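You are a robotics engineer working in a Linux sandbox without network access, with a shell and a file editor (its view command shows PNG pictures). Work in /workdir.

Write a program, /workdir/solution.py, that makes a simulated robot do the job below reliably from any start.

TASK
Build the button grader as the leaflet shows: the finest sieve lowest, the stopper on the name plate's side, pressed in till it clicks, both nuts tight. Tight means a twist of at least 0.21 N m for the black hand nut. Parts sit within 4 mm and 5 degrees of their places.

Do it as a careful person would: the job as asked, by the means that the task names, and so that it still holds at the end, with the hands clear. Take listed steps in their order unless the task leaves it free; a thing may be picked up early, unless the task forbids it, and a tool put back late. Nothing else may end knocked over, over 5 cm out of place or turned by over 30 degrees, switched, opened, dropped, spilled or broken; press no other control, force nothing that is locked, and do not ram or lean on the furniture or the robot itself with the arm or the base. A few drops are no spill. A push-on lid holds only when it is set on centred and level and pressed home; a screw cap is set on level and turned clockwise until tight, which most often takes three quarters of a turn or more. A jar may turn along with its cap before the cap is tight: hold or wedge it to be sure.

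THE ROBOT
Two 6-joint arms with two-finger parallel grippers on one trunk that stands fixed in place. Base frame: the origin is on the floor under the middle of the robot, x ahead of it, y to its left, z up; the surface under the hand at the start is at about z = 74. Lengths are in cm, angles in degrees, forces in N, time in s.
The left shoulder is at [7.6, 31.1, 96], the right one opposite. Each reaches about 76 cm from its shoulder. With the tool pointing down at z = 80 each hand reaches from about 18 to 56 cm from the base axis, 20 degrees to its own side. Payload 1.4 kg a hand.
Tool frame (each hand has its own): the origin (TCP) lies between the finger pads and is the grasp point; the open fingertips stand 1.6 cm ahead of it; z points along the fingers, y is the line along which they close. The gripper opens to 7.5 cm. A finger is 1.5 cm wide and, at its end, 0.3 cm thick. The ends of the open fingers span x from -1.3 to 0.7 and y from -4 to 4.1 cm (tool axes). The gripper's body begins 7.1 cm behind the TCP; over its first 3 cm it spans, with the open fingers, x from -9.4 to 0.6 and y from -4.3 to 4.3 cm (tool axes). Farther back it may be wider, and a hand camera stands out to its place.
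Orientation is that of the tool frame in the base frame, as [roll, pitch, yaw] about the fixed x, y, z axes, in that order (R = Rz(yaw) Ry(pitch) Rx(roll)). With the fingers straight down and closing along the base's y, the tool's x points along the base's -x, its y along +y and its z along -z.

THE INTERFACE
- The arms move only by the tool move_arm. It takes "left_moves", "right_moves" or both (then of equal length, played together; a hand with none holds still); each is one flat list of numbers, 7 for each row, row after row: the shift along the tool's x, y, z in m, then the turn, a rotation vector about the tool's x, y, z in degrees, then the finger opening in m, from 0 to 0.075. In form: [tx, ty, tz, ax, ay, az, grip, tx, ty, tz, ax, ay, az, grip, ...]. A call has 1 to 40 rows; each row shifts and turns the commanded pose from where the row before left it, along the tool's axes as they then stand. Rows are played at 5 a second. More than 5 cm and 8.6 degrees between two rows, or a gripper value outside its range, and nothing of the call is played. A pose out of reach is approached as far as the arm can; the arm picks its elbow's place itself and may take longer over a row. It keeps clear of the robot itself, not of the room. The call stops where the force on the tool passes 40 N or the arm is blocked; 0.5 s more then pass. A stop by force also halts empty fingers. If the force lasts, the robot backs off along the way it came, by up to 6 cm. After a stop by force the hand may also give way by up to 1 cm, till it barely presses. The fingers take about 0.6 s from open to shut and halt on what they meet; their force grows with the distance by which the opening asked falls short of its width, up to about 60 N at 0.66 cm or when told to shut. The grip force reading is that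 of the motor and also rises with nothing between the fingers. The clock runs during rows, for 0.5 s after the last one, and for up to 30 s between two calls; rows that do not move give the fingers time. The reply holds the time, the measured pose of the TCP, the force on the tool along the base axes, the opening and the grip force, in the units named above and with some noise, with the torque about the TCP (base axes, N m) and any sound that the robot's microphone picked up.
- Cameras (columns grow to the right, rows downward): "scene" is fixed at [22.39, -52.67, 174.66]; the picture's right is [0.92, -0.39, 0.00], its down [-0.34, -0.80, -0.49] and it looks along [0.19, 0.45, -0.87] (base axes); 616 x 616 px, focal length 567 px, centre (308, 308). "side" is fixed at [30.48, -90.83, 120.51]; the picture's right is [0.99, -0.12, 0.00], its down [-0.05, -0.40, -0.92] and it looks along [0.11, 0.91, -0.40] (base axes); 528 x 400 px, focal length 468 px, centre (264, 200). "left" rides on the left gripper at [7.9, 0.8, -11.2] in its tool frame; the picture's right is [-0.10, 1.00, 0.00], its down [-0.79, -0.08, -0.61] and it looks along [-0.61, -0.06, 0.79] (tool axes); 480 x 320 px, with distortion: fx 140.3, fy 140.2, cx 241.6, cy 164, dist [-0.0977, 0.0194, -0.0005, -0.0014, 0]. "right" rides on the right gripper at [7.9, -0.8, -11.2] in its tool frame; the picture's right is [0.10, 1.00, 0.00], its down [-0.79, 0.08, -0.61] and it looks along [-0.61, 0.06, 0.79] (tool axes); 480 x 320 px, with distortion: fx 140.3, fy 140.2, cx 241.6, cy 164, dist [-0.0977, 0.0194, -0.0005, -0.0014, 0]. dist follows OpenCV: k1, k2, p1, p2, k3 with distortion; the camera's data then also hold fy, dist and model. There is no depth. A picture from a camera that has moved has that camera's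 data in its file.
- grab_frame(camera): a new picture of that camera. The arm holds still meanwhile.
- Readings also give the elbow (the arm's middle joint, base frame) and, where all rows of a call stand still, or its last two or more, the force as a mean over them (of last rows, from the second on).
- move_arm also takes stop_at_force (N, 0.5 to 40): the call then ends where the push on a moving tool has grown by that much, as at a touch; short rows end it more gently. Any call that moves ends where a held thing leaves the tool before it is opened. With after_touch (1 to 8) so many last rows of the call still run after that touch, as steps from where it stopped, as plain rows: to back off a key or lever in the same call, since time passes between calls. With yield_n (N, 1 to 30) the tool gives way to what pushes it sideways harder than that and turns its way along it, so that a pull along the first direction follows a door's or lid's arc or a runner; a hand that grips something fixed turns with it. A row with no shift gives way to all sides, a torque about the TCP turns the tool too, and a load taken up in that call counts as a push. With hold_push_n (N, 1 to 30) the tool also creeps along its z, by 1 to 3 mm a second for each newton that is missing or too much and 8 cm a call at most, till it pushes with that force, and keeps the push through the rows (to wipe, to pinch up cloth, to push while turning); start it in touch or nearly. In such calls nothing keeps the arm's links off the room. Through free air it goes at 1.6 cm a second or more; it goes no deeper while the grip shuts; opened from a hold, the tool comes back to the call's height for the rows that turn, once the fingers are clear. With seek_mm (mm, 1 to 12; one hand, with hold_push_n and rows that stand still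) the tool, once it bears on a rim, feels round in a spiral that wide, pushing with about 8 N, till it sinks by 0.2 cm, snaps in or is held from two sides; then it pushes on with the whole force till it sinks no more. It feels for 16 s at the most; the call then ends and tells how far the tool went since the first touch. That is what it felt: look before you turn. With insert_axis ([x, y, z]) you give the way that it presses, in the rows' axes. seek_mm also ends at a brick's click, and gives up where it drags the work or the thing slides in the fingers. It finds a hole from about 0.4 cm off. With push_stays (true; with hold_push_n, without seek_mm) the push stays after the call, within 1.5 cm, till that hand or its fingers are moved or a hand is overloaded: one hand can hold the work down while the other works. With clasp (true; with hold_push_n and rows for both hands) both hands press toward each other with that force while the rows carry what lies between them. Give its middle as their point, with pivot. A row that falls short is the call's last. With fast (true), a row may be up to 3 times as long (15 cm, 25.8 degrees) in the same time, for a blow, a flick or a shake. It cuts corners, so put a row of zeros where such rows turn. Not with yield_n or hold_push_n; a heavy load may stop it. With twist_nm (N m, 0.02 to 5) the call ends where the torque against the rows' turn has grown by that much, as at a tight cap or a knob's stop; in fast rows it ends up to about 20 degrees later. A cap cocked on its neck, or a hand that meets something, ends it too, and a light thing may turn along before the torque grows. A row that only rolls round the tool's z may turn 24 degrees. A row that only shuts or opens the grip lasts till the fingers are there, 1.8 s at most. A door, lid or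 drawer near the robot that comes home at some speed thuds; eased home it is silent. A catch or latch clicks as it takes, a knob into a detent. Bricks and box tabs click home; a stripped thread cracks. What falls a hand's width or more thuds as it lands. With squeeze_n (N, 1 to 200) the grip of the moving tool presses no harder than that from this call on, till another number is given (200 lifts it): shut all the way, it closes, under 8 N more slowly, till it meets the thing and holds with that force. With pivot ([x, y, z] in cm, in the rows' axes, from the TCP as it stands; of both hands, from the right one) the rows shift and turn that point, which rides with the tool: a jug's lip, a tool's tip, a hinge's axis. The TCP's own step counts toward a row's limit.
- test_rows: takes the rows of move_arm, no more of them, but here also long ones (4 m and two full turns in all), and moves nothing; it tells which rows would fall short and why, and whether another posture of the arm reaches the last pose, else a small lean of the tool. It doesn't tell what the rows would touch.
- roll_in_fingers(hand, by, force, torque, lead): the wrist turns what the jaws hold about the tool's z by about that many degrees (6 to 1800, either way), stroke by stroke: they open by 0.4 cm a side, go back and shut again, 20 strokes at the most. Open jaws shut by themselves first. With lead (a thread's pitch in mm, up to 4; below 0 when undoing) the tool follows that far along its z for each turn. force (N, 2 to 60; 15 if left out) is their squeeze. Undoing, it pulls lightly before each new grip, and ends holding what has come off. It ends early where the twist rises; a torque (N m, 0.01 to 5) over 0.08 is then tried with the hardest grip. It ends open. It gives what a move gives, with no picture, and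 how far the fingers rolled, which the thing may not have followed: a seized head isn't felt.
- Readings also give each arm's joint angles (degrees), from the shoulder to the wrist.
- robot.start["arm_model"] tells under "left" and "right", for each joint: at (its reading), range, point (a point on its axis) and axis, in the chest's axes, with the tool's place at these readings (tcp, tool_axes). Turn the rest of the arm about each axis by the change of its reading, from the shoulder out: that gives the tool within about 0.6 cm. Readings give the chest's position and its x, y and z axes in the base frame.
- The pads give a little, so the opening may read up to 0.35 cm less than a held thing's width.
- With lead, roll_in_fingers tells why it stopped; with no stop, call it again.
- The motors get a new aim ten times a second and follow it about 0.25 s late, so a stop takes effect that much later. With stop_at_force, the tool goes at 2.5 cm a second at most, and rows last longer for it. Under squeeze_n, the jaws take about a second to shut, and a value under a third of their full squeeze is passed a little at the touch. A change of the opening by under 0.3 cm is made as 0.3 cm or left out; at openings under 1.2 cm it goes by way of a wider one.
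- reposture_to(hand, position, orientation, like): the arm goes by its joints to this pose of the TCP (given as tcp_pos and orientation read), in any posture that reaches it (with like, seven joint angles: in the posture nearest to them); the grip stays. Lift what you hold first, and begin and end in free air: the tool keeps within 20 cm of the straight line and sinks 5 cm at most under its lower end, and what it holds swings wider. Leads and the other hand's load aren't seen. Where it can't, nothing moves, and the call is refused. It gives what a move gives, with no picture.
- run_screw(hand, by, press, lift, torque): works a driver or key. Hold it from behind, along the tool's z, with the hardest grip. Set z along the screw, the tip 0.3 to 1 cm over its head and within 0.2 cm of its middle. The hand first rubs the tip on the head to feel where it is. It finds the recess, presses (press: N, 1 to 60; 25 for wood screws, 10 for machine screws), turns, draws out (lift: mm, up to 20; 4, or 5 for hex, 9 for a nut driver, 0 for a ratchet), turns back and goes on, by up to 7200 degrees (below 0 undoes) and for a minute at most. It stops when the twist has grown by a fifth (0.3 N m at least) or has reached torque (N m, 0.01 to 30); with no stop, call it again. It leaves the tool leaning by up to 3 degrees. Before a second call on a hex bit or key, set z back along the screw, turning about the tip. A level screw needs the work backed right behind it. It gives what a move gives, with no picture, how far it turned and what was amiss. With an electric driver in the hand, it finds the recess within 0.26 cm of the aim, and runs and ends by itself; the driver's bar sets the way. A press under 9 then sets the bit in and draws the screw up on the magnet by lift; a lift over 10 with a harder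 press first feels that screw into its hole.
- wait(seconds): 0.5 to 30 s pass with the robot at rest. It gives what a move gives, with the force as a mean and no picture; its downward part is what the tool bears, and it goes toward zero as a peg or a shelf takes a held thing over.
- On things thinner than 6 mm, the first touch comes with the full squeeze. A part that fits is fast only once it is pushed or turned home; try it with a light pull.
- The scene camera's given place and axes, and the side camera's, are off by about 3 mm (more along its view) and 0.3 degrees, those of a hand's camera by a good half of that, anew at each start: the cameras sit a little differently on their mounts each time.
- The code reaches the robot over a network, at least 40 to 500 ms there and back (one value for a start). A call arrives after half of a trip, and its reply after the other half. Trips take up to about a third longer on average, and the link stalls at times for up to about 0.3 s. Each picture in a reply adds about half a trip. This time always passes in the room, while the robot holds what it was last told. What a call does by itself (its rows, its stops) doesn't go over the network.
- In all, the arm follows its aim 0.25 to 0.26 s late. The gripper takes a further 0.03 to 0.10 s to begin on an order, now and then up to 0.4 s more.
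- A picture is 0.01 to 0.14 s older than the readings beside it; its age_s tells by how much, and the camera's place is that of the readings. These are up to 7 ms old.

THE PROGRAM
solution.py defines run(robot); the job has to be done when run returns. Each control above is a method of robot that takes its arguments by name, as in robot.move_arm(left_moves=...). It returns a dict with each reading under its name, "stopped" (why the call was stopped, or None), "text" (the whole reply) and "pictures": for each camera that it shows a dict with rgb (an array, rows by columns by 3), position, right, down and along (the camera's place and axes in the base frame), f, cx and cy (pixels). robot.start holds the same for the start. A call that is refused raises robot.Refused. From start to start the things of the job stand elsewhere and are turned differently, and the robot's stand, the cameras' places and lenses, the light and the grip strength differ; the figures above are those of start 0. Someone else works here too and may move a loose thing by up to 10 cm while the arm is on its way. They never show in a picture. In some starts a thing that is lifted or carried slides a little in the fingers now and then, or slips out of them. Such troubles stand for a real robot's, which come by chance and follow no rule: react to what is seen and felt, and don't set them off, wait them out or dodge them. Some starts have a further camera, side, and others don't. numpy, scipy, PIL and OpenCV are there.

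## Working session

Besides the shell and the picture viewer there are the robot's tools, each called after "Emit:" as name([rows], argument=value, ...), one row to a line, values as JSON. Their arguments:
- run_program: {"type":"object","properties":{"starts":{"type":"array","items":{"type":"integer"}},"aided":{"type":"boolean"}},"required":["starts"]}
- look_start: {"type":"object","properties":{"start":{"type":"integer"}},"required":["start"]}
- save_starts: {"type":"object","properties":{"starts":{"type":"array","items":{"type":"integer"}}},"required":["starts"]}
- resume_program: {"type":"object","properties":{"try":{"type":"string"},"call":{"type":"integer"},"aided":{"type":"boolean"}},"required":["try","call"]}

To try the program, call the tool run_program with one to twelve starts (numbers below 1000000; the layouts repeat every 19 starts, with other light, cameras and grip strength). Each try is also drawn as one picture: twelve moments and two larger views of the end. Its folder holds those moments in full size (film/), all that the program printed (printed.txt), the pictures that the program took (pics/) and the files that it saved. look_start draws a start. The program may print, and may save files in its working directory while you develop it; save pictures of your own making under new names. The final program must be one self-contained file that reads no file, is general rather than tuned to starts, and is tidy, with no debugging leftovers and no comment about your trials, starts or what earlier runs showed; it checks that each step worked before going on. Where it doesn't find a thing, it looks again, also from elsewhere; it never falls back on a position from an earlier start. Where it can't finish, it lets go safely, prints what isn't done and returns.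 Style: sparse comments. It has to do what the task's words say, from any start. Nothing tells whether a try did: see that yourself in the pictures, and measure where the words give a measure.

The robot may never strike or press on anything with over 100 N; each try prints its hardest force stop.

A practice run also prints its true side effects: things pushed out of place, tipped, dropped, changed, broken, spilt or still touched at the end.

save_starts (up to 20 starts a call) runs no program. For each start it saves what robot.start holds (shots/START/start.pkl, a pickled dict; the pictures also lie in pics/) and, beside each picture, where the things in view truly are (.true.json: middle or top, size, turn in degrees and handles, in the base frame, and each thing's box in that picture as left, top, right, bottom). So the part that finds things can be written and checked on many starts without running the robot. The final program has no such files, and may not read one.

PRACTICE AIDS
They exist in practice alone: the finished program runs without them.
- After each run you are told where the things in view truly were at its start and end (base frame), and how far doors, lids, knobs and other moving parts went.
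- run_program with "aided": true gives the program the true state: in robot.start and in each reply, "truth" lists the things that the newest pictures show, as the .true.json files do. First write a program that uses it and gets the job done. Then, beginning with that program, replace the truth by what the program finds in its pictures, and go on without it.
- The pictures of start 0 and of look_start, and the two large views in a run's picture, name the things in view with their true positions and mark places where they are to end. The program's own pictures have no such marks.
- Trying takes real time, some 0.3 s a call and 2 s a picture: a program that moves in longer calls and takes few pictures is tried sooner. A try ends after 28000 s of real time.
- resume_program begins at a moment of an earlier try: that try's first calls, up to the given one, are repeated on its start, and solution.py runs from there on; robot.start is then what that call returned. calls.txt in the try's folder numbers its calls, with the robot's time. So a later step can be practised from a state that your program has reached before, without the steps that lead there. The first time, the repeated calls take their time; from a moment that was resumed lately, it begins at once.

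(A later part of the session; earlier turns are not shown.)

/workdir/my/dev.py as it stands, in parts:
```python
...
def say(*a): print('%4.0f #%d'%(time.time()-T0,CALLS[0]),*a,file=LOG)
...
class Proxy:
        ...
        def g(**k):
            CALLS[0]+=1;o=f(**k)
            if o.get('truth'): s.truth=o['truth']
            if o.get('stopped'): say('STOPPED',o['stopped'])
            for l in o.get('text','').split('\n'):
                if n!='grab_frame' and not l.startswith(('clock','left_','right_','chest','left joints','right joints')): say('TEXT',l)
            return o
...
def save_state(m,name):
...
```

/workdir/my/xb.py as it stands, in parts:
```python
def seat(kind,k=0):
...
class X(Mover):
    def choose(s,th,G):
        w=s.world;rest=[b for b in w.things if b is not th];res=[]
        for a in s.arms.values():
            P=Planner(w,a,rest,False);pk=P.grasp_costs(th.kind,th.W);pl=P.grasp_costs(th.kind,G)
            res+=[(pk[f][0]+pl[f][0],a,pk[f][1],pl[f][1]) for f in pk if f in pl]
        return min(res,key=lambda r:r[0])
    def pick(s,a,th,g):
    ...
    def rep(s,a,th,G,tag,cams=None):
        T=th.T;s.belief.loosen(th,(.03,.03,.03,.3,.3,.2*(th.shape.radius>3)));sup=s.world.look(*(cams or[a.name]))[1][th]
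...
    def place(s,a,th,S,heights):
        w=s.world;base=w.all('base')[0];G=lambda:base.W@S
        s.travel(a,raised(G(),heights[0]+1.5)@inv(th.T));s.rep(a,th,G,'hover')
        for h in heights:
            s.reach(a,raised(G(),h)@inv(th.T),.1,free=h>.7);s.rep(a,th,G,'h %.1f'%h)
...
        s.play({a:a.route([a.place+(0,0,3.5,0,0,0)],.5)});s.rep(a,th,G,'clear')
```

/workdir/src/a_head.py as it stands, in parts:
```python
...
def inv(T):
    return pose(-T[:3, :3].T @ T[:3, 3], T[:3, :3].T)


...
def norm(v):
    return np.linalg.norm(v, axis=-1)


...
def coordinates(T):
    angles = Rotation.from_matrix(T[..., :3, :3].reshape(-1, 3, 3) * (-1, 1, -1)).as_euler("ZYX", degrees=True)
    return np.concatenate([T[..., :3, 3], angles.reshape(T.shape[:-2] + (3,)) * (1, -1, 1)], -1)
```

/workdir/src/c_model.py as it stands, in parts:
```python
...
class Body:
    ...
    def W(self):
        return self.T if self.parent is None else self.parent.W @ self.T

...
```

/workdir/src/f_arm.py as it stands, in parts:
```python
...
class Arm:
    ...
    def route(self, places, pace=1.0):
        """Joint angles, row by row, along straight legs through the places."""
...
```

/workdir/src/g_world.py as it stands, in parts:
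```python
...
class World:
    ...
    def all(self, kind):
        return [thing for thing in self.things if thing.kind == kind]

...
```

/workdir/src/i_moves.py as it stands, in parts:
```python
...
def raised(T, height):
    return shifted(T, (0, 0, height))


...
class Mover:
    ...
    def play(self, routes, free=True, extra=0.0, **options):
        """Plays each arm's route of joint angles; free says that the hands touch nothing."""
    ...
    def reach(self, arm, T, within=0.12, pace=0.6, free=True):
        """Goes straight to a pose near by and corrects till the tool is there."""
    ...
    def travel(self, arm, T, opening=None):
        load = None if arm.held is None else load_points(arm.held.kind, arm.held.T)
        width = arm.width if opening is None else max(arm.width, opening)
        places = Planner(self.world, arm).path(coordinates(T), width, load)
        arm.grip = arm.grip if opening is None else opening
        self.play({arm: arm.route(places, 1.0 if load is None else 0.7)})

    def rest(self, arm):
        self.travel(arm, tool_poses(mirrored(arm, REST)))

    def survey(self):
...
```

```bash
cd /workdir && cat src/h_plan.py src/i_moves.py
```

```text
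# ---------------------------------------------------------------- planning

PLATFORM = (0, 16.8, 43, 0, 0, 85)
# Width of the place where a thing is held, and the opening that goes round it.
WIDTHS = dict({kind: (0.8, 2.8) for kind in TRAYS}, lid=(2.1, 4.2), bar=(2.2, 4.2), buffer=(2.15, 4.0),
              nut=(2.9, 4.8), stopper=(2.95, 4.8))
Grasp = collections.namedtuple("Grasp", "T family opening width cost")


def hold(x, y, tip, heading, tilt):
    """The tool pose whose pads meet the upright line at (x, y) and reach down to the height tip."""
    across = -0.3 + 0.016 * tilt
    drop = ((0.7 if tilt > 0 else -1.3) - across) * np.sin(np.radians(tilt))
    return tool_poses((x, y, tip + drop, heading, tilt, 0)) @ pose((-across, 0, -1.6))


@functools.lru_cache(None)
def grasps(kind):
    """Ways to hold a thing; those of one family differ only by a turn that leaves the thing the same."""
    found, (width, opening) = [], WIDTHS[kind]
    for tilt in range(-15, 46, 5):
        cost = (max(abs(tilt - 12) - 8, 0) / 14) ** 2
        if kind in TRAYS:
            for way, s, quarter in itertools.product((1, -1), (-3, -1.5, 0, 1.5), range(4)):
                T = flat(0, 0, 0, 90 * quarter) @ hold(s, 5.29 * way, 1.25, 0, tilt)
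                found.append(Grasp(T, (tilt, way, s), opening, width, cost + 0.1 * s * s))
        elif kind == "lid":
            for way, s in itertools.product((0, 180), (-1.5, 0, 1.5)):
                found.append(Grasp(flat(0, 0, 0, way) @ hold(s, 0, 1.7, 0, tilt), (tilt, way, s), opening, width, cost + 0.1 * s * s))
            found += [Grasp(hold(0, 0, 1.7, way, tilt), (tilt, way), 7.5, 5.9, cost + 1) for way in (90, -90)]
        elif kind == "bar":
            for way, s in itertools.product((0, 180), (-4, -2, 0, 2)):
                found.append(Grasp(flat(0, 0, 0, way) @ hold(s, 0, 0.15, 0, tilt), (tilt, s), opening, width, cost + 0.08 * s * s))
        else:
            tip = dict(buffer=0.15, nut=0.4, stopper=1.05)[kind]
            found += [Grasp(hold(0, 0, tip, heading, tilt), tilt, opening, width, cost) for heading in range(0, 360, 10)]
    return found


def load_points(kind, in_hand):
    shape = SHAPES[kind]
    return apply(in_hand, shape.points[shape.rank < 80 / len(shape.points)])


def shortfall(value, need, want):
    return np.where(value < need, np.inf, np.clip((want - value) / (want - need), 0, 1) ** 2)


def slack(q):
    return np.minimum(q - LOWEST, HIGHEST - q).min(-1)


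class Planner:
    """Judges the poses of one arm among the things that stand round it."""

    def __init__(self, world, arm, things=None, neighbour=True):
        self.world, self.arm = world, arm
        things = [thing for thing in world.things if thing.parent is not arm.hand] if things is None else things
        blocks = [(np.eye(4), PLATFORM)] + [(thing.W, block) for thing in things for block in BLOCKS[thing.kind]]
        if neighbour:
            other = world.other(arm)
            centres, radii = other.balls(other.linkage.q, other.width)
            chosen = (radii > 3) | (np.arange(len(radii)) % 3 == 0)
            blocks += [(pose(c), (0, 0, 0, r + 0.7, -r - 0.5, r + 0.5)) for c, r in zip(centres[chosen], radii[chosen])]
        self.frames = np.float32([inv(W @ pose((b[0], 0, (b[4] + b[5]) / 2))) for W, b in blocks])
        self.sizes = np.float32([(b[1], b[2], (b[5] - b[4]) / 2, b[3]) for _, b in blocks])

    def distances(self, P, chosen=slice(None)):
        frames, sizes = self.frames[chosen], self.sizes[chosen]
        local = (np.float32(P) @ frames[:, :3, :3].reshape(-1, 3).T).reshape(len(P), -1, 3) + frames[:, :3, 3]
        x, y, z = np.moveaxis(np.abs(local) - sizes[:, :3], -1, 0)
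        side = np.hypot(np.maximum(x, 0), np.maximum(y, 0)) + np.minimum(np.maximum(x, y), 0) - sizes[:, 3]
        return np.hypot(np.maximum(side, 0), np.maximum(z, 0)) + np.minimum(np.maximum(side, z), 0)

    def room(self, q, width, load=None):
        """For each posture the least distance to things, to the table, and to what stands tall behind the work."""
        centres, radii = self.arm.balls(q, width, load)
        near = self.distances(centres[:, ::7].reshape(-1, 3)).min(0) < 11
        near[0] = True
        gaps = self.distances(centres.reshape(-1, 3), near).min(1).reshape(len(q), -1) - radii
        floor = (centres[..., 2] - radii - TABLE)
        tall = np.maximum(lookup(self.world.tall, centres) - radii, floor - 28) if self.world.tall is not None else floor + 9
        return gaps.min(1), floor, tall.min(1)

    def pose_costs(self, T, width, load=None, rise=3.0):
        """How awkward it is to come straight down to each pose."""
        q = self.arm.angles(np.stack([T, pose((0, 0, rise)) @ T], 1))
        cost = 6 * shortfall(slack(q).min(1), 0, 14) + np.square(q[:, 0, 4:] / (55, 100)).sum(1)
        usable = np.flatnonzero(np.isfinite(cost))
        for k in np.array_split(usable, len(usable) // 60 + 1) if len(usable) else ():
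            gap, floor, tall = self.room(q[k].reshape(-1, 6), width, load)
            awkward = 8 * shortfall(gap, 0.15, 1.3) + 8 * shortfall(floor[:, :15].min(1), 0.3, 1.5) + 20 * shortfall(tall, -9, 2)
            cost[k] += awkward.reshape(-1, 2).max(1)
        return cost

    def path(self, goal, width, load=None):
        """Places to pass on a clear way to the goal, from a graph whose legs are checked when they are first wanted."""
        start, scale = self.arm.place, np.array([1, 1, 1, 5, 3, 2])

        def cost_of(places, need):
            q = self.arm.angles(tool_poses(places))
            gap, floor, tall = self.room(q, width, load)
            gap = np.minimum(gap, floor.min(1))
            return 6 * shortfall(gap, need, 3.0) + shortfall(slack(q), spare, 6) + 30 * shortfall(tall, -9, 3), gap

        spare = min(0, slack(self.arm.linkage.q) - 1)
        ends = np.array([start, goal])
        need = np.minimum(cost_of(ends, -9)[1] - 0.15, 1.0)
        random = np.random.default_rng(0)
        share = random.uniform(-0.1, 1.1, (260, 1)) + random.normal(0, 0.2, (260, 6))
        nodes = start + share * (goal - start) + random.normal(0, 1, (260, 6)) * (8, 8, 5, 15, 0 if load is not None else 6, 0)
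        nodes[:, 2] += 4
        nodes[:, 4:] = nodes[:, 4:] if load is None else (start + goal)[4:] / 2
        near = [end + (-back * np.cos(np.radians(end[3] * turn)), -back * np.sin(np.radians(end[3] * turn)), up, 0, 0, 0)
                for end in ends for up in (0, 3, 7, 13) for back, turn in ((0, 0), (6, 0), (13, 0), (6, 1), (13, 1))]
        nodes = np.vstack([near, nodes])
        nodes = np.vstack([ends, nodes[cost_of(nodes, 1.2)[0] < 3][:150]])
        lengths = norm((nodes[:, None] - nodes) / scale)
        costs, checked = lengths + 5, np.zeros(lengths.shape, bool)
        for attempt in range(1200):
            total, previous = dijkstra(costs * np.where(checked, 1, 1.15 + attempt / 150), indices=1, return_predecessors=True)
            if np.isinf(total[0]):
                break
            way = [0]
            while way[-1] != 1:
                way.append(previous[way[-1]])
            legs = [leg for leg in zip(way, way[1:]) if not checked[leg]]
            if not legs:
                return nodes[way[1:]]
            for a, b in legs:
                places = np.linspace(nodes[a], nodes[b], int(lengths[a, b] / 1.2) + 3)
                least = np.min([0.3 * norm(places[:, :3] - end[:3]) + own for end, own in zip(ends, need)], 0)
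                costs[a, b] = costs[b, a] = costs[a, b] + 1.2 * cost_of(places, np.minimum(least, 1.0))[0].sum()
                checked[a, b] = checked[b, a] = True
        raise Trouble(f"no clear way for the {self.arm.name} hand")

    def grasp_costs(self, kind, W, rise=3.0):
        """For each family of grasps its best member on a thing at W, with the cost."""
        options, best = grasps(kind), {}
        for opening in {grasp.opening for grasp in options}:
            some = [grasp for grasp in options if grasp.opening == opening]
            for grasp, cost in zip(some, self.pose_costs(W @ np.array([grasp.T for grasp in some]), opening, rise=rise)):
                if cost + grasp.cost < best.get(grasp.family, (np.inf,))[0]:
                    best[grasp.family] = (cost + grasp.cost, grasp)
        return best


# ---------------------------------------------------------------- moving

# Places of the left hand from which it surveys the table; the right hand's are mirrored.
SURVEY = ((24, 30, 101, 0, 6), (31, 11, 103, -35, 12), (40, 17, 103, -80, 22), (52, 27, 102, -5, 36),
          (40, 40, 101, 75, 16), (33, 50, 99, 15, 8))
REST = (24, 42, 100, 5, 8)


def raised(T, height):
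    return shifted(T, (0, 0, height))


def mirrored(arm, place):
    return np.r_[place, 0] * (1, arm.side, 1, arm.side, 1, 1)


class Mover:
    def __init__(self, robot):
        self.robot, self.world = robot, World(robot)
        self.arms, self.belief = self.world.arms, self.world.belief

    def play(self, routes, free=True, extra=0.0, **options):
        """Plays each arm's route of joint angles; free says that the hands touch nothing."""
        before = {arm: arm.linkage.q for arm in routes}
        rows = {arm: arm.rows(route, extra) for arm, route in routes.items()}
        count = max(map(len, rows.values())) + 1
        for arm, own in rows.items():
            own += [[0] * 6 + [arm.grip / 100]] * (count - len(own))
        for k in range(0, count, 40):
            moves = {arm.name + "_moves": np.ravel(own[k:k + 40]).tolist() for arm, own in rows.items()}
            reply = self.robot.move_arm(**moves, **options)
            if reply["stopped"]:
                break
        self.reply = reply
        for arm in self.arms.values():
            arm.read(reply, routes.get(arm, ()))
        for arm in routes:
            if reply["stopped"]:
                arm.command = read_pose(reply, arm.name)
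                arm.bias, arm.pushing = np.zeros((2, 6))
            elif free and len(routes[arm]):
                arm.learn(before[arm])
        if reply["stopped"]:
            raise Trouble(f"a move was stopped: {reply['stopped']}")

    def grip(self, arm, opening, squeeze=200):
        arm.grip = opening
        self.play({arm: []}, squeeze_n=squeeze)
        for _ in range(3):
            width = arm.width
            self.play({arm: []})
            if abs(arm.width - width) < 0.06:
                break

    def reach(self, arm, T, within=0.12, pace=0.6, free=True):
        """Goes straight to a pose near by and corrects till the tool is there."""
        self.play({arm: arm.route([coordinates(T)], pace)}, free)
        for _ in range(4):
            off = untwist(inv(arm.hand.W) @ T)
            if max(norm(off[:3]), norm(off[3:]) / 6) < within:
                break
            self.play({arm: [arm.angles(T)]}, free)

    def travel(self, arm, T, opening=None):
        load = None if arm.held is None else load_points(arm.held.kind, arm.held.T)
        width = arm.width if opening is None else max(arm.width, opening)
        places = Planner(self.world, arm).path(coordinates(T), width, load)
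        arm.grip = arm.grip if opening is None else opening
        self.play({arm: arm.route(places, 1.0 if load is None else 0.7)})

    def rest(self, arm):
        self.travel(arm, tool_poses(mirrored(arm, REST)))

    def survey(self):
        world = self.world
        large = [kind for kind in KIT if SHAPES[kind].radius > 3 and kind != "bar"]
        world.look("scene")
        world.search(large, 1)
        for arm in self.arms.values():
            clear = arm.place + (-2, 0, max(0, 101 - arm.place[2]), 0, 0, 0)
            self.play({arm: arm.route([clear, mirrored(arm, SURVEY[0])])})
        for arm in self.arms.values():
            for place in SURVEY:
                self.play({arm: arm.route([mirrored(arm, place)])})
                world.look(arm.name)
                if len(world.things) < 3:
                    world.search(large, 1)
            self.play({arm: arm.route([mirrored(arm, REST)])})
        world.look("scene")
        world.search(KIT, 13)
        for thing in world.all("base") + world.all("lid"):
            world.turn_round(thing, world.recall(13))
        world.map_table()
```

```bash
cd /workdir && cat mk.sh my/dev.py my/xb.py my/x1.py my/x2.py my/off.py my/u9.py my/v1.py my/show.py my/tab.py; ls runs shots
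```

```text
#!/bin/sh
cat src/*.py my/dev.py "$@" > solution.py

# ---- dev hooks
import pickle, time, traceback, os
np.set_printoptions(precision=2,suppress=True,linewidth=200)
LOG=open('log.txt','a',buffering=1);T0=time.time();CALLS=[0]
def say(*a): print('%4.0f #%d'%(time.time()-T0,CALLS[0]),*a,file=LOG)
def draw(e,k=2):
    im=cv2.resize(e.view.rgb[:,:,::-1].astype(np.uint8),None,fx=k,fy=k,interpolation=cv2.INTER_CUBIC)
    if len(e.owner):
        W=np.array([b.W for b in e.bodies])[e.owner];uv=e.view.project(np.einsum('nij,nj->ni',W[:,:3,:3],e.local)+W[:,:3,3])
        for u,h in zip(uv,e.match): cv2.circle(im,tuple(int(round(((x+.5)*k-.5)*16)) for x in u),10,(0,255,0) if h>.5 else (0,255,255) if h>.15 else (0,0,255),-1,cv2.LINE_AA,4)
    return im
NAME={'grader base':'base','white catch pan':'white','wooden lid':'lid','cross bar':'bar','rubber buffer':'buffer','orange stopper':'stopper','black hand nut':'nut'}
class Proxy:
    def __init__(s,r): s.r=r;s.start=r.start;s.Refused=r.Refused;s.truth=None
    def __getattr__(s,n):
        f=getattr(s.r,n)
        def g(**k):
            CALLS[0]+=1;o=f(**k)
            if o.get('truth'): s.truth=o['truth']
            if o.get('stopped'): say('STOPPED',o['stopped'])
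            for l in o.get('text','').split('\n'):
                if n!='grab_frame' and not l.startswith(('clock','left_','right_','chest','left joints','right joints')): say('TEXT',l)
            return o
        return g
_look=World.look
def look(s,*n,**k):
    r=_look(s,*n,**k)
    if s.things and s.table is not None:
        for name,e in zip(n,s.belief.edges): cv2.imwrite('o%04d_%s.jpg'%(CALLS[0],name),draw(e),[cv2.IMWRITE_JPEG_QUALITY,88])
    return r
World.look=look
def true_rel(m,kind,near=None):
    """true centre of a thing in the true base's frame, yaw against the base, tilt"""
    tr=m.robot.truth or [];T=[t for t in tr if NAME.get(t['name'],t['name'].split()[0])==kind and 'box' not in t['name']]
    b=[t for t in tr if t['name']=='grader base']
    if b: m.tb=flat(*b[0]['centre'][:2],TABLE,b[0]['yaw'])
    if not T or not hasattr(m,'tb'): return None
    t=min(T,key=lambda t:norm(np.array(t['centre'])-near)) if near is not None else T[0]
    return apply(inv(m.tb),t['centre']),round(wrap(t['yaw']-yaw_of(m.tb)),1),t.get('tilt')
def save_state(m,name):
    r=m.robot;m.robot=m.world.robot=None;v=m.world.views;m.world.views=v[-2:];e=m.belief.edges;m.belief.edges=None
    ids={id(s):k for k,s in SHAPES.items()}
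    class P(pickle.Pickler):
        def persistent_id(s,o):
            if id(o) in ids: return ('shape',ids[id(o)])
            if isinstance(o,type) and globals().get(o.__name__) is o and o.__module__==Body.__module__: return ('class',o.__name__)
        def reducer_override(s,o):
            if type(o).__module__==Body.__module__ and not isinstance(o,(type,tuple)) and hasattr(o,'__dict__'): return (object.__new__,(type(o),),o.__dict__)
            return NotImplemented
    try: P(open(name+'.pkl','wb')).dump((CALLS[0],m.__dict__))
    except Exception as x: say('save failed',x)
    m.robot=m.world.robot=r;m.world.views=v;m.belief.edges=e;say('STATE',name)
def load_state(cls,robot,path):
    class U(pickle.Unpickler):
        def persistent_load(s,p): return SHAPES[p[1]] if p[0]=='shape' else globals()[p[1]]
    m=object.__new__(cls);CALLS[0],d=U(open(path,'rb')).load();m.__dict__.update(d);m.robot=m.world.robot=robot
    return m
def seat(kind,k=0):
    if kind in TRAYS: return pose((0,0,3.3+PITCH*TRAYS.index(kind)))
    return pose(dict(lid=(0,0,18.3),stopper=(0,HOLE_Y,18.85),bar=(0,0,21.5),buffer=(ROD_X*(1-2*k),0,22.7),nut=(ROD_X*(1-2*k),0,23.7))[kind])
class X(Mover):
    def choose(s,th,G):
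        w=s.world;rest=[b for b in w.things if b is not th];res=[]
        for a in s.arms.values():
            P=Planner(w,a,rest,False);pk=P.grasp_costs(th.kind,th.W);pl=P.grasp_costs(th.kind,G)
            res+=[(pk[f][0]+pl[f][0],a,pk[f][1],pl[f][1]) for f in pk if f in pl]
        return min(res,key=lambda r:r[0])
    def pick(s,a,th,g):
        w=s.world
        s.travel(a,raised(th.W@g.T,4.5),g.opening)
        s.belief.loosen(th,.1*FLAT*(1,1,1,1,1,th.shape.radius>3))
        say('hover',w.look(a.name)[1][th])
        s.reach(a,raised(th.W@g.T,2.3),.2);say('low',w.look(a.name)[1][th],untwist(inv(th.W@g.T)@a.hand.W))
        s.reach(a,th.W@g.T);say('at',untwist(inv(th.W@g.T)@a.hand.W))
        s.grip(a,0);say('width',a.width,s.reply[a.name+'_grasp_force']);W=th.W
        s.belief.loosen(th,.15*FLAT*(1,1,5,10,10,4*(th.shape.radius>3)));say('shut',w.look(a.name)[1][th],untwist(inv(W)@th.W))
        w.hang(th,a.hand,th.W,(.06,.06,.06,1.5,1.5,.7*(th.shape.radius>3)));a.held=th;T=th.T
        s.play({a:a.route([a.place+(0,0,4,0,0,0)],.5)});say('lifted',w.look(a.name)[1][th],untwist(inv(T)@th.T),a.width,'vs plan',untwist(g.T@th.T))
    def rep(s,a,th,G,tag,cams=None):
        T=th.T;s.belief.loosen(th,(.03,.03,.03,.3,.3,.2*(th.shape.radius>3)));sup=s.world.look(*(cams or[a.name]))[1][th]
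        say(tag,sup,'off',untwist(inv(G())@th.W),'slid',untwist(inv(T)@th.T),'lag',a.lag-a.bias,'TRUE',*(true_rel(s,th.kind,th.W[:3,3]) or []))
    def place(s,a,th,S,heights):
        w=s.world;base=w.all('base')[0];G=lambda:base.W@S
        s.travel(a,raised(G(),heights[0]+1.5)@inv(th.T));s.rep(a,th,G,'hover')
        for h in heights:
            s.reach(a,raised(G(),h)@inv(th.T),.1,free=h>.7);s.rep(a,th,G,'h %.1f'%h)
        s.grip(a,a.width+1.6);a.held=None;w.hang(th,base,th.W,(.1,.1,.1,1,1,1));s.rep(a,th,G,'open')
        s.play({a:a.route([a.place+(0,0,3.5,0,0,0)],.5)});s.rep(a,th,G,'clear')
def seat(kind,k=0):
    if kind in TRAYS: return pose((0,0,DECK+PITCH*TRAYS.index(kind)))
    return pose(dict(lid=(0,0,17.6),stopper=(0,HOLE_Y,18.2),bar=(0,0,21.5),buffer=(ROD_X*(1-2*k),0,22.7),nut=(ROD_X*(1-2*k),0,23.7))[kind])
class X(Mover):
    def choose(s,th,G):
        w=s.world;rest=[b for b in w.things if b is not th];res=[]
        for a in s.arms.values():
            P=Planner(w,a,rest,False);pk=P.grasp_costs(th.kind,th.W);pl=P.grasp_costs(th.kind,G)
            res+=[(pk[f][0]+pl[f][0],a,pk[f][1],pl[f][1]) for f in pk if f in pl]
        return min(res,key=lambda r:r[0])
    def pick(s,a,th,g):
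        w=s.world
        s.travel(a,raised(th.W@g.T,4.5),g.opening)
        s.belief.loosen(th,.1*FLAT*(1,1,1,1,1,th.shape.radius>3))
        say('hover',w.look(a.name)[1][th])
        s.reach(a,raised(th.W@g.T,2.3),.2);say('low',w.look(a.name)[1][th],untwist(inv(th.W@g.T)@a.hand.W))
        s.reach(a,th.W@g.T);say('at',untwist(inv(th.W@g.T)@a.hand.W))
        s.grip(a,0);say('width',a.width,s.reply[a.name+'_grasp_force']);W=th.W
        s.belief.loosen(th,.15*FLAT*(1,1,5,10,10,4*(th.shape.radius>3)));say('shut',w.look(a.name)[1][th],untwist(inv(W)@th.W))
        w.hang(th,a.hand,th.W,(.06,.06,.06,1.5,1.5,.7*(th.shape.radius>3)));a.held=th;T=th.T
        s.play({a:a.route([a.place+(0,0,4,0,0,0)],.5)});say('lifted',w.look(a.name)[1][th],untwist(inv(T)@th.T),a.width,'vs plan',untwist(g.T@th.T))
    def rep(s,a,th,G,tag,cams=None):
        T=th.T;s.belief.loosen(th,(.03,.03,.03,.3,.3,.2*(th.shape.radius>3)));sup=s.world.look(*(cams or[a.name]))[1][th]
        say(tag,sup,'off',untwist(inv(G())@th.W),'slid',untwist(inv(T)@th.T),'lag',a.lag-a.bias,'TRUE',true_rel(s,th.kind,th.W[:3,3]))
    def place(s,a,th,S,heights):
        w=s.world;base=w.all('base')[0];G=lambda:base.W@S
        s.travel(a,raised(G(),heights[0]+1.5)@inv(th.T));s.rep(a,th,G,'hover')
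        for h in heights:
            s.reach(a,raised(G(),h)@inv(th.T),.1,free=h>.7);s.rep(a,th,G,'h %.1f'%h)
        s.grip(a,WIDTHS[th.kind][1]-.4);a.held=None;w.hang(th,base,th.W,(.1,.1,.1,1,1,1));s.rep(a,th,G,'open')
        s.play({a:a.route([a.place+(0,0,3.5,0,0,0)],.5)});s.rep(a,th,G,'clear')
def run(robot):
    m=X(Proxy(robot));w=m.world
    try:
        m.survey();say([(t.kind,t.W[:2,3].round(1)) for t in w.things]);base=w.all('base')[0];last=None;save_state(m,'survey')
        for kind in TRAYS+('lid',):
            th=w.all(kind)[0];c,a,g,g2=m.choose(th,base.W@seat(kind));say('==',kind,a.name,round(c,1),g.family)
            if last and last is not a: m.rest(last)
            last=a;m.pick(a,th,g);m.place(a,th,seat(kind)@g2.T@inv(g.T),(1.0,.3,-.1))
        m.rest(last);w.look('scene');save_state(m,'stack')
    except Exception: say(traceback.format_exc());print(traceback.format_exc())
def run(robot):
    m=load_state(X,Proxy(robot),'/workdir/runs/008_start16/survey.pkl');w=m.world
    try:
        base=w.all('base')[0];last=None
        for kind,k,hs in (('bar',0,(3.8,2.9,2.2,.8,-.15)),('buffer',0,(2.6,1.7,1.0,-.15)),('nut',0,(1.6,1.0,.5))):
            th=min(w.all(kind),key=lambda t:norm(t.W[:2,3]-(40,-25)));c,a,g,g2=m.choose(th,base.W@seat(kind,k));say('==',kind,a.name,round(c,1),g.family)
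            if last and last is not a: m.rest(last)
            last=a;m.pick(a,th,g);S=seat(kind,k)@g2.T@inv(g.T)
            if kind!='nut': m.place(a,th,S,hs)
            else:
                G=lambda:base.W@S
                m.travel(a,raised(G(),3)@inv(th.T));m.rep(a,th,G,'hover');m.reach(a,raised(G(),1.6)@inv(th.T),.08);m.rep(a,th,G,'1.6',[a.name,'scene']);m.S=S;save_state(m,'nut')
                for h in hs[1:]: m.play({a:a.route([coordinates(raised(G(),h)@inv(th.T))],.15)},False);m.rep(a,th,G,str(h),[a.name,'scene'])
    except Exception: say(traceback.format_exc());print(traceback.format_exc())
import pickle,time,sys
for f in('a_head','b_kin','c_model','d_vision','e_find','f_arm','g_world','h_plan'): exec(open('/workdir/src/%s.py'%f).read())
np.set_printoptions(precision=2,suppress=True,linewidth=170)
NAME={'grader base':'base','white catch pan':'white','wooden lid':'lid','cross bar':'bar','rubber buffer':'buffer','orange stopper':'stopper','black hand nut':'nut'}
def true_things(truths):
    o={}
    for truth in truths:
      for t in truth:
        k=NAME.get(t['name'],t['name'].split()[0])
        if k in SHAPES and 'box' not in t['name']: o[(k,tuple(t['centre']))]=Body(flat(*t['centre'][:2],TABLE,t['yaw']),None,k)
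    return list(o.values())
def tcp(r,h): return pose(r[h+'_tcp_pos'],Rotation.from_euler('xyz',r[h+'_orientation'],degrees=True).as_matrix())
class A:
    def __init__(s,h,B,shot):
        s.h=h;s.B=B;s.nom=pose((6,30 if h=='left' else -30,96));s.shoulder=Body(s.nom.copy());s.link=Linkage(s.shoulder);s.hand=Body(None,s.link);s.hand.shape=gripper_shape(7.5)
        s.camera=Body(inv(tcp(shot[3],h))@camera_pose(shot[2]['pictures'][h]),s.hand)
        s.link.error[6:]=[0,.05,.05,.3,.7,0];s.shoulder.nudge(np.array([0,0,0,0,-.8,0]))
        B.reset(s.shoulder,[1.2,.4,.4,.3,.8,.3]);B.reset(s.link,[.4,.5,.7,3,2,3,0,.05,.05,.3,.7,0]);B.reset(s.hand,[0]*6);B.reset(s.camera,[.17]*3+[.2]*3)
    def read(s,r):
        s.link.set(joint_angles(inv(s.nom)@tcp(r,s.h)));s.hand.T=np.eye(4);s.B.reset(s.hand,[.08]*3+[.15]*3)
def draw(e,k=2):
    im=cv2.resize(e.view.rgb[:,:,::-1].astype(np.uint8),None,fx=k,fy=k,interpolation=cv2.INTER_CUBIC)
    if len(e.owner):
      W=np.array([b.W for b in e.bodies])[e.owner];uv=e.view.project(np.einsum('nij,nj->ni',W[:,:3,:3],e.local)+W[:,:3,3])
      for u,h in zip(uv,e.match):
        cv2.circle(im,tuple(int(round(((x+.5)*k-.5)*16)) for x in u),12,(0,255,0) if h>.5 else (0,255,255) if h>.15 else (0,0,255),-1,cv2.LINE_AA,4)
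    return im
def load(k,run='007'): return pickle.load(open('/workdir/runs/%s_start%d/log.pkl'%(run,k),'rb'))
import json,glob
def truth_world(k):
    class Rb: start=pickle.load(open('/workdir/shots/%d/start.pkl'%k,'rb'))
    w=World(Rb);tr=[json.load(open(f)) for f in glob.glob('/workdir/shots/%d/pics/*.true.json'%k)]
    w.things=true_things([t if isinstance(t,list) else t['things'] for t in tr])
    for b in w.things: w.belief.reset(b,FLAT)
    return w
def seat(kind,k=0):
    if kind in TRAYS: return pose((0,0,3.3+PITCH*TRAYS.index(kind)))
    return pose(dict(lid=(0,0,18.3),stopper=(0,HOLE_Y,18.85),bar=(0,0,21.5),buffer=(ROD_X*(1-2*k),0,22.7),nut=(ROD_X*(1-2*k),0,23.7))[kind])
exec(open('/workdir/my/off.py').read())
ORDER=list(TRAYS)+['lid','stopper','bar','buffer','buffer','nut','nut']
for k in range(19):
    w=truth_world(k);base=w.all('base')[0];out=[];t0=time.time();done=[]
    for i,kind in enumerate(ORDER):
        th=[b for b in w.all(kind) if b not in done][0];G=base.W@seat(kind,int(ORDER[i-1]==kind));rest=[b for b in w.things if b is not th];res=[]
        pk={};pl={}
        for h,a in w.arms.items():
            P=Planner(w,a,rest,False);pk[h]=P.grasp_costs(kind,th.W);pl[h]=P.grasp_costs(kind,G)
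            res+=[(pk[h][f][0]+pl[h][f][0],h,f) for f in pk[h] if f in pl[h]]
        mn=lambda D:min([v[0] for d in D.values() for v in d.values()]+[99])
        r=min(res,key=lambda x:x[0]) if res else None
        out.append('%s:%s(%.0f,%.0f)'%(kind[:3],'%s%.0f'%(r[1][0],r[0]) if r else '--',mn(pk),mn(pl)));th.T=G;done.append(th)
    print(k,base.W[:2,3].round(),round(yaw_of(base.W)),' '.join(out),'%.0fs'%(time.time()-t0))
exec(open('/workdir/my/off.py').read())
w=truth_world(16);base=Body(kind='base');st=[base]+[Body(seat(k),base,k) for k in('black','lid','blue')];bar=Body(seat('bar'),base,'bar')
def best(kind,k,rise,things):
    r=[(c,h,f) for h,a in w.arms.items() for f,(c,g) in Planner(w,a,things,False).grasp_costs(kind,base.W@seat(kind,k),rise).items()]
    return min(r,key=lambda x:x[0]) if r else (99,'-',0)
def span(k):
    o=[]
    for h,a in w.arms.items():
        P=Planner(w,a,st+[bar],False)
        for t in(10,15,20,25,30,35,40,45):
            T=base.W@seat('nut',k)@np.array([hold(0,0,.4,x,t) for x in range(0,360,10)]);q=a.angles(pose((0,0,1.1))@T);o.append(((slack(q)>4).sum()*10,h[0],t))
    return max(o,key=lambda x:x[0]-3*x[2])
for yaw in(-90,-120,-135,-60,180,90):
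  for x,y in((36,0),(40,0),(43,0),(43,6),(43,12),(43,20),(46,0),(46,10)):
    base.T=flat(x,y,TABLE,yaw)
    r=[best('lid',0,2.5,st[:2]),best('stopper',0,2.5,st),best('bar',0,4.2,st)]+[best('buffer',k,2.8,st+[bar]) for k in(0,1)]
    print(yaw,x,y,' '.join('%s%.1f%s'%(h[0],c,str(f).replace(' ','')) for c,h,f in r),span(0),span(1))
import sys,cv2,numpy as np
# usage: show.py out scale cols files...
out,k,cols=sys.argv[1],float(sys.argv[2]),int(sys.argv[3])
ims=[]
for f in sys.argv[4:]:
    box=None
    if ':' in f: f,b=f.split(':');box=list(map(int,b.split(',')))
    im=cv2.imread(f)
    if box: im=im[box[1]:box[3],box[0]:box[2]]
    im=cv2.resize(im,None,fx=k,fy=k,interpolation=cv2.INTER_CUBIC if k>=1 else cv2.INTER_AREA)
    cv2.putText(im,f.split('/')[-1][:-4],(4,16),0,.55,(0,255,255),1);ims.append(im)
H=max(i.shape[0] for i in ims);W=max(i.shape[1] for i in ims)
rows=(len(ims)+cols-1)//cols
c=np.zeros((H*rows,W*cols,3),np.uint8)
for n,i in enumerate(ims): c[n//cols*H:n//cols*H+i.shape[0],n%cols*W:n%cols*W+i.shape[1]]=i
cv2.imwrite(out,c)
import json,glob
for i in range(19):
    T={}
    for f in glob.glob(f'shots/{i}/pics/*.true.json'):
        for t in json.load(open(f))['things']:
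            T[(t['name'],tuple(t['centre']))]=t
    print(i,' | '.join(f"{n.split()[0] if 'sieve' in n else n.split()[-1]} {c[0]:.0f},{c[1]:.0f},{t['yaw']:.0f}" for (n,c),t in sorted(T.items())))
    keys=set(k for t in T.values() for k in t)
print(keys)
runs:
002_start1
003_start0
004_start0
005_start0
005_start10
005_start3
005_start6
006_start0
006_start6
007_start0
007_start1
007_start2
007_start3
007_start4
007_start5
007_start6
007_start7
007_start8
007_start9
008_start16
008_start3
009_start16

shots:
0
1
10
11
12
13
14
15
16
17
18
2
3
4
5
6
7
8
9
```

View /workdir/start0/pics/000_scene.png

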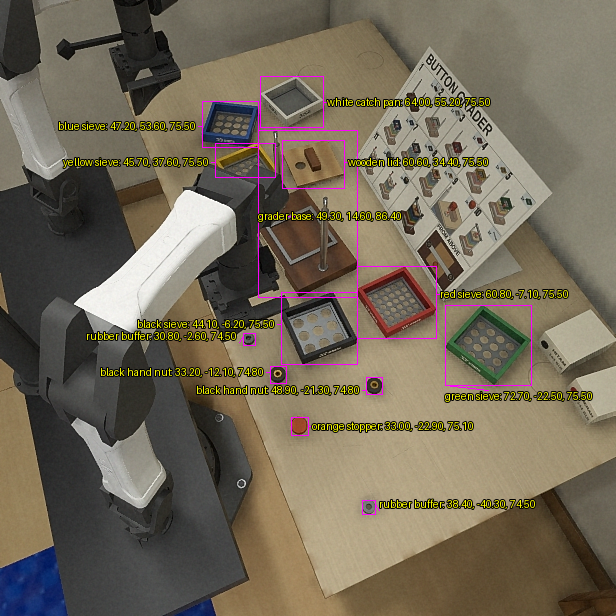

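```bash
cd /workdir && python3 my/tab.py | sed 's/ | / /g'; cat runs/009_start16/printed.txt | head -30; cat runs/009_start16/log.txt | cut -c1-200 | head -30
```

```text
0 nut 33,-12,-123 nut 49,-21,-140 black 44,-6,-91 blue 47,54,-122 bar 30,26,91 base 49,15,-84 green 73,-22,113 stopper 33,-23,-157 red 61,-7,95 buffer 31,-3,49 buffer 38,-40,-65 pan 64,55,103 lid 61,34,-94 yellow 46,38,-83
1 nut 21,-26,179 nut 22,-32,153 black 27,-14,165 blue 36,56,83 bar 23,7,112 base 45,9,177 green 36,-29,170 stopper 38,-8,22 red 50,-8,109 buffer 32,-39,179 buffer 50,-24,158 pan 55,48,-120 lid 49,26,-66 yellow 31,32,70
2 nut 21,15,-172 nut 24,-18,116 black 28,-5,-74 blue 31,53,104 bar 27,16,-86 base 43,13,-172 green 41,-29,-178 stopper 18,-2,82 red 47,-4,-98 buffer 40,-18,-171 buffer 62,-10,-121 pan 48,64,-179 lid 50,39,78 yellow 34,34,0
3 nut 27,-30,-136 nut 35,-28,30 black 37,-16,-11 blue 34,47,167 bar 30,11,-63 base 46,6,-90 green 57,-39,-39 stopper 40,-47,-104 red 59,-16,171 buffer 33,-34,17 buffer 41,-27,-148 pan 60,42,-62 lid 60,26,-84 yellow 35,31,-76
4 nut 35,-13,-110 nut 46,-32,-115 black 47,-21,-90 blue 43,38,-107 bar 40,2,-67 base 58,-1,-100 green 65,-45,11 stopper 42,-42,-173 red 66,-23,92 buffer 40,-30,104 buffer 45,-12,99 pan 68,40,-123 lid 64,21,-155 yellow 44,23,-88
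5 nut 52,-16,-37 nut 73,-25,9 black 36,-13,-1 blue 38,56,172 bar 36,18,-81 base 53,17,-91 green 47,-30,-161 stopper 51,-1,-151 red 63,-6,-106 buffer 31,-23,-87 buffer 38,-1,-131 pan 76,49,-130 lid 60,39,-85 yellow 39,39,-96
6 nut 38,-22,4 nut 39,-30,-170 black 47,-11,-88 blue 40,51,-67 bar 44,11,-90 base 60,10,39 green 54,-37,13 stopper 37,8,-19 red 65,-16,-109 buffer 42,-42,48 buffer 48,-22,13 pan 57,53,156 lid 69,36,-161 yellow 42,34,-82
7 nut 33,6,8 nut 57,-32,16 black 36,-8,-30 blue 45,48,-3 bar 32,23,-97 base 53,6,-95 green 72,-32,110 stopper 38,13,-122 red 46,-27,-113 buffer 43,-46,180 buffer 64,-18,89 pan 74,45,-162 lid 59,32,-92 yellow 43,28,-88
8 nut 46,-21,-126 nut 50,-15,136 black 31,-4,-45 blue 35,70,-81 bar 52,20,99 base 39,20,-95 green 34,-31,25 leaflet 72,15,-92 stopper 23,-20,-101 red 50,-2,-116 buffer 19,-0,-107 buffer 24,-30,131 pan 54,61,-126 lid 47,40,-92 yellow 30,41,-70
9 nut 43,-36,149 nut 56,-3,-99 black 33,-7,-85 blue 28,54,-54 bar 25,17,136 base 44,14,-83 green 56,-25,-144 stopper 22,1,156 red 47,-7,-89 buffer 21,-15,-85 buffer 33,6,12 pan 61,54,-43 lid 49,36,-100 yellow 32,35,-105
10 nut 36,-27,-95 nut 46,-42,-90 black 37,-15,-114 blue 44,48,-77 bar 34,11,-118 base 60,8,-95 green 58,-32,-78 stopper 47,10,-133 red 59,-14,165 buffer 31,-40,-143 buffer 42,-47,77 pan 67,46,137 lid 60,29,12 yellow 39,32,84
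11 nut 28,-2,113 nut 53,-2,53 black 39,-13,11 blue 47,48,-103 bar 37,9,85 base 54,10,179 green 53,-28,-90 stopper 43,-35,-125 red 64,-6,73 buffer 43,-24,-83 buffer 61,-42,83 pan 64,48,-68 lid 62,27,-94 yellow 34,28,-95
12 nut 34,-31,110 nut 46,-38,54 black 40,-19,-102 blue 37,43,70 bar 31,0,-99 base 49,6,-83 green 61,-34,-139 stopper 65,3,-9 red 61,-18,0 buffer 34,-36,-12 buffer 52,-46,-98 pan 56,46,11 lid 57,28,-78 yellow 37,26,-90
13 nut 32,-41,-7 nut 52,-19,-16 black 35,-12,-103 blue 40,55,-123 bar 35,12,98 base 50,11,-91 green 70,-27,-112 stopper 37,-30,-23 red 63,-11,171 buffer 45,-23,-23 buffer 50,-39,-145 pan 61,56,-24 lid 60,34,-92 yellow 43,35,-118
14 nut 44,-31,62 nut 47,-42,-134 black 36,-19,-41 blue 45,45,-10 bar 34,10,-74 base 52,6,-91 green 67,-40,-103 stopper 37,-5,-168 red 62,-14,83 buffer 31,-45,53 buffer 51,-26,136 pan 63,45,-40 lid 57,26,-99 yellow 38,29,80
15 nut 42,-42,101 nut 51,-41,18 black 34,-12,-82 blue 42,49,72 bar 36,14,-131 base 53,8,-94 green 65,-34,77 stopper 36,-38,-153 red 50,-14,-64 buffer 35,-25,-20 buffer 64,-5,171 pan 58,50,86 lid 58,32,-106 yellow 40,31,9
16 nut 30,-30,27 nut 38,-26,-111 black 37,-16,-96 blue 32,50,-20 bar 32,5,94 base 49,5,-88 green 53,-38,-32 stopper 35,-38,153 red 53,-17,-169 buffer 25,-13,52 buffer 41,-49,-178 pan 60,46,23 lid 53,26,-101 yellow 34,28,-137
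17 nut 20,10,1 nut 22,-21,147 black 34,-9,-91 blue 34,56,35 bar 30,13,-104 base 48,15,87 green 53,-23,-127 stopper 40,-28,136 red 49,-7,7 buffer 39,-22,76 buffer 40,-34,32 pan 52,56,-69 lid 42,36,-103 yellow 26,35,62
18 nut 33,-14,-165 nut 43,-31,123 black 43,-18,-93 blue 36,43,-157 bar 34,5,-71 base 49,4,-97 green 63,-33,-111 stopper 30,-23,78 red 58,-18,-85 buffer 30,-30,154 buffer 61,-44,168 pan 57,50,-112 lid 61,32,175 yellow 37,26,23
{'centre', 'name', 'size', 'tilt', 'foot_top_z', 'yaw', 'box'}
Traceback (most recent call last):
  File "solution.py", line 1170, in run
    if kind!='nut': m.place(a,th,S,hs)
                    ~~~~~~~^^^^^^^^^^^
  File "solution.py", line 1157, in place
    s.travel(a,raised(G(),heights[0]+1.5)@inv(th.T));s.rep(a,th,G,'hover')
    ~~~~~~~~^^^^^^^^^^^^^^^^^^^^^^^^^^^^^^^^^^^^^^^^
  File "solution.py", line 1046, in travel
    places = Planner(self.world, arm).path(coordinates(T), width, load)
  File "solution.py", line 967, in path
    raise Trouble(f"no clear way for the {self.arm.name} hand")
<run_path>.Trouble: no clear way for the left hand

  13 #30 == bar left 4.9 (35, 0)
  15 #32 hover [121. 111.]
  17 #35 low [133.   112.92] [-1.37  0.04 -1.91 -0.1  -0.04 -0.11]
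  19 #36 at [ 0.07 -0.09 -0.05 -0.04  0.17  0.09]
  20 #38 width 2.12 57.3
  20 #39 shut [112.    73.88] [-0.03  0.    0.01  0.01  0.04 -0.1 ]
  22 #41 lifted [112.    73.12] [-0.01 -0.01  0.01  0.12  0.26  0.  ] 2.12 vs plan [-0.14 -0.09  0.07  0.19  0.44  0.18]
  25 #41 Traceback (most recent call last):
  File "solution.py", line 1170, in run
    if kind!='nut': m.place(a,th,S,hs)
                    ~~~~~~~^^^^^^^^^^^
  File "solution.py", line 1157, in place
    s.travel(a,raised(G(),heights[0]+1.5)@inv(th.T));s.rep(a,th,G,'hover')
    ~~~~~~~~^^^^^^^^^^^^^^^^^^^^^^^^^^^^^^^^^^^^^^^^
  File "solution.py", line 1046, in travel
    places = Planner(self.world, arm).path(coordinates(T), width, load)
  File "solution.py", line 967, in path
    raise Trouble(f"no clear way for the {self.arm.name} hand")
<run_path>.Trouble: no clear way for the left hand
```

```bash
cd /workdir && cat > my/x3.py <<'EOF'
def run(robot):
    m=X(Proxy(robot));w=m.world
    try:
        m.survey();say([(t.kind,t.W[:2,3].round(1)) for t in w.things]);base=w.all('base')[0];last=None;save_state(m,'survey')
        for kind,k,hs in (('bar',0,(3.8,3.5,2.9,2.2,.8,-.15)),('buffer',0,(2.6,2.3,1.7,1.0,-.15)),('nut',0,(1.6,1.0,.5))):
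            th=min(w.all(kind),key=lambda t:norm(t.W[:2,3]-(40,-25)));c,a,g,g2=m.choose(th,base.W@seat(kind,k));say('==',kind,a.name,round(c,1),g.family)
            if last and last is not a: m.rest(last)
            last=a;m.pick(a,th,g);S=seat(kind,k)@g2.T@inv(g.T);m.S=S;save_state(m,kind+'_held')
            if kind!='nut': m.place(a,th,S,hs)
            else:
                G=lambda:base.W@S
                m.travel(a,raised(G(),3)@inv(th.T));m.rep(a,th,G,'hover');m.reach(a,raised(G(),1.6)@inv(th.T),.08);m.rep(a,th,G,'1.6',[a.name,'scene']);m.S=S;save_state(m,'nut')
                for h in hs[1:]: m.play({a:a.route([coordinates(raised(G(),h)@inv(th.T))],.15)},False);m.rep(a,th,G,str(h),[a.name,'scene'])
    except Exception: say(traceback.format_exc());print(traceback.format_exc())
EOF
./mk.sh my/xb.py my/x3.py
```

```text
(no output)
```

Emit:
run_program(starts=[9,3], aided=true)

```text
start 9: the program ran to its end; ended at 98 s after 43 calls; force stops 0; side effects: gr bar is still touched; picture: runs/010_start9/film.png
truly, at the start (base frame, cm): grader base middle [44.2, 13.7, 86.4], turned -83.0 degrees; white catch pan middle [60.6, 53.7, 75.5], turned -43.0 degrees; red sieve middle [47.1, -7.4, 75.5], turned -89.0 degrees; yellow sieve middle [31.9, 34.6, 75.5], turned -105.0 degrees; green sieve middle [55.6, -24.9, 75.5], turned -144.0 degrees; blue sieve middle [28.1, 54.1, 75.5], turned -54.0 degrees; black sieve middle [33.0, -6.8, 75.5], turned -85.0 degrees; wooden lid middle [48.9, 35.6, 75.5], turned -100.0 degrees; cross bar middle [25.4, 17.3, 74.6], turned 136.0 degrees; rubber buffer middle [32.7, 6.0, 74.5], turned 12.0 degrees; rubber buffer middle [20.9, -15.0, 74.5], turned -85.0 degrees; orange stopper middle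 [21.8, 1.4, 75.1], turned 156.0 degrees; black hand nut middle [56.2, -2.8, 74.8], turned -99.0 degrees; black hand nut middle [42.8, -36.1, 74.8], turned 149.0 degrees
truly, at the end (base frame, cm): grader base middle [44.2, 13.7, 86.4], turned -83.0 degrees; white catch pan middle [60.6, 53.7, 75.5], turned -43.0 degrees; red sieve middle [47.1, -7.4, 75.5], turned -89.0 degrees; yellow sieve middle [31.9, 34.6, 75.5], turned -105.0 degrees; green sieve middle [55.6, -24.9, 75.5], turned -144.0 degrees; blue sieve middle [28.1, 54.1, 75.5], turned -54.0 degrees; black sieve middle [33.0, -6.8, 75.5], turned -85.0 degrees; wooden lid middle [48.9, 35.6, 75.5], turned -100.0 degrees; cross bar middle [25.7, 17.0, 78.7], turned 136.0 degrees; rubber buffer middle [32.7, 6.0, 74.5], turned 12.0 degrees; rubber buffer middle [20.9, -15.0, 74.5], turned -85.0 degrees; orange stopper middle [21.8, 1.4, 75.1], turned 156.0 degrees; black hand nut middle [56.2, -2.8, 74.8], turned -99.0 degrees; black hand nut middle [42.8, -36.1, 74.8], turned 149.0 degrees; leaflet middle [72.1, 12.7, 87.3], turned -82.0 degrees
Traceback (most recent call last):
  File "solution.py", line 1170, in run
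    if kind!='nut': m.place(a,th,S,hs)
                    ~~~~~~~^^^^^^^^^^^
  File "solution.py", line 1157, in place
    s.travel(a,raised(G(),heights[0]+1.5)@inv(th.T));s.rep(a,th,G,'hover')
    ~~~~~~~~^^^^^^^^^^^^^^^^^^^^^^^^^^^^^^^^^^^^^^^^
  File "solution.py", line 1046, in travel
    places = Planner(self.world, arm).path(coordinates(T), width, load)
  File "solution.py", line 967, in path
    raise Trouble(f"no clear way for the {self.arm.name} hand")
<run_path>.Trouble: no clear way for the left hand

start 3: the program ran to its end; ended at 263 s after 161 calls; force stops 0; side effects: gr nut1 is still touched; picture: runs/010_start3/film.png
truly, at the start (base frame, cm): grader base middle [45.7, 6.4, 86.4], turned -90.0 degrees; white catch pan middle [59.8, 42.5, 75.5], turned -62.0 degrees; red sieve middle [59.4, -15.9, 75.5], turned 171.0 degrees; yellow sieve middle [34.6, 30.9, 75.5], turned -76.0 degrees; green sieve middle [56.6, -39.0, 75.5], turned -39.0 degrees; blue sieve middle [34.0, 47.2, 75.5], turned 167.0 degrees; black sieve middle [37.3, -16.2, 75.5], turned -11.0 degrees; wooden lid middle [59.8, 26.1, 75.5], turned -84.0 degrees; cross bar middle [30.2, 10.8, 74.6], turned -63.0 degrees; rubber buffer middle [40.6, -27.4, 74.5], turned -148.0 degrees; rubber buffer middle [32.6, -33.6, 74.5], turned 17.0 degrees; orange stopper middle [39.9, -47.0, 75.1], turned -104.0 degrees; black hand nut middle [27.3, -29.6, 74.8], turned -136.0 degrees; black hand nut middle [35.1, -28.1, 74.8], turned 30.0 degrees
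truly, at the end (base frame, cm): grader base middle [45.7, 6.4, 86.4], turned -90.0 degrees; white catch pan middle [59.8, 42.5, 75.5], turned -62.0 degrees; red sieve middle [59.4, -15.9, 75.5], turned 171.0 degrees; yellow sieve middle [34.6, 30.9, 75.5], turned -76.0 degrees; green sieve middle [56.6, -39.0, 75.5], turned -39.0 degrees; blue sieve middle [34.0, 47.2, 75.5], turned 167.0 degrees; black sieve middle [37.3, -16.2, 75.5], turned -11.0 degrees; wooden lid middle [59.8, 26.1, 75.5], turned -84.0 degrees; cross bar middle [45.8, 6.4, 96.1], turned -90.0 degrees; rubber buffer middle [46.8, -3.0, 97.7], turned -106.0 degrees; rubber buffer middle [32.6, -33.6, 74.5], turned 17.0 degrees; orange stopper middle [39.9, -47.0, 75.1], turned -104.0 degrees; black hand nut middle [27.3, -29.6, 74.8], turned -136.0 degrees; black hand nut middle [45.8, -2.8, 99.5], turned 60.0 degrees; leaflet middle [79.5, -4.0, 87.3], turned -85.0 degrees
```

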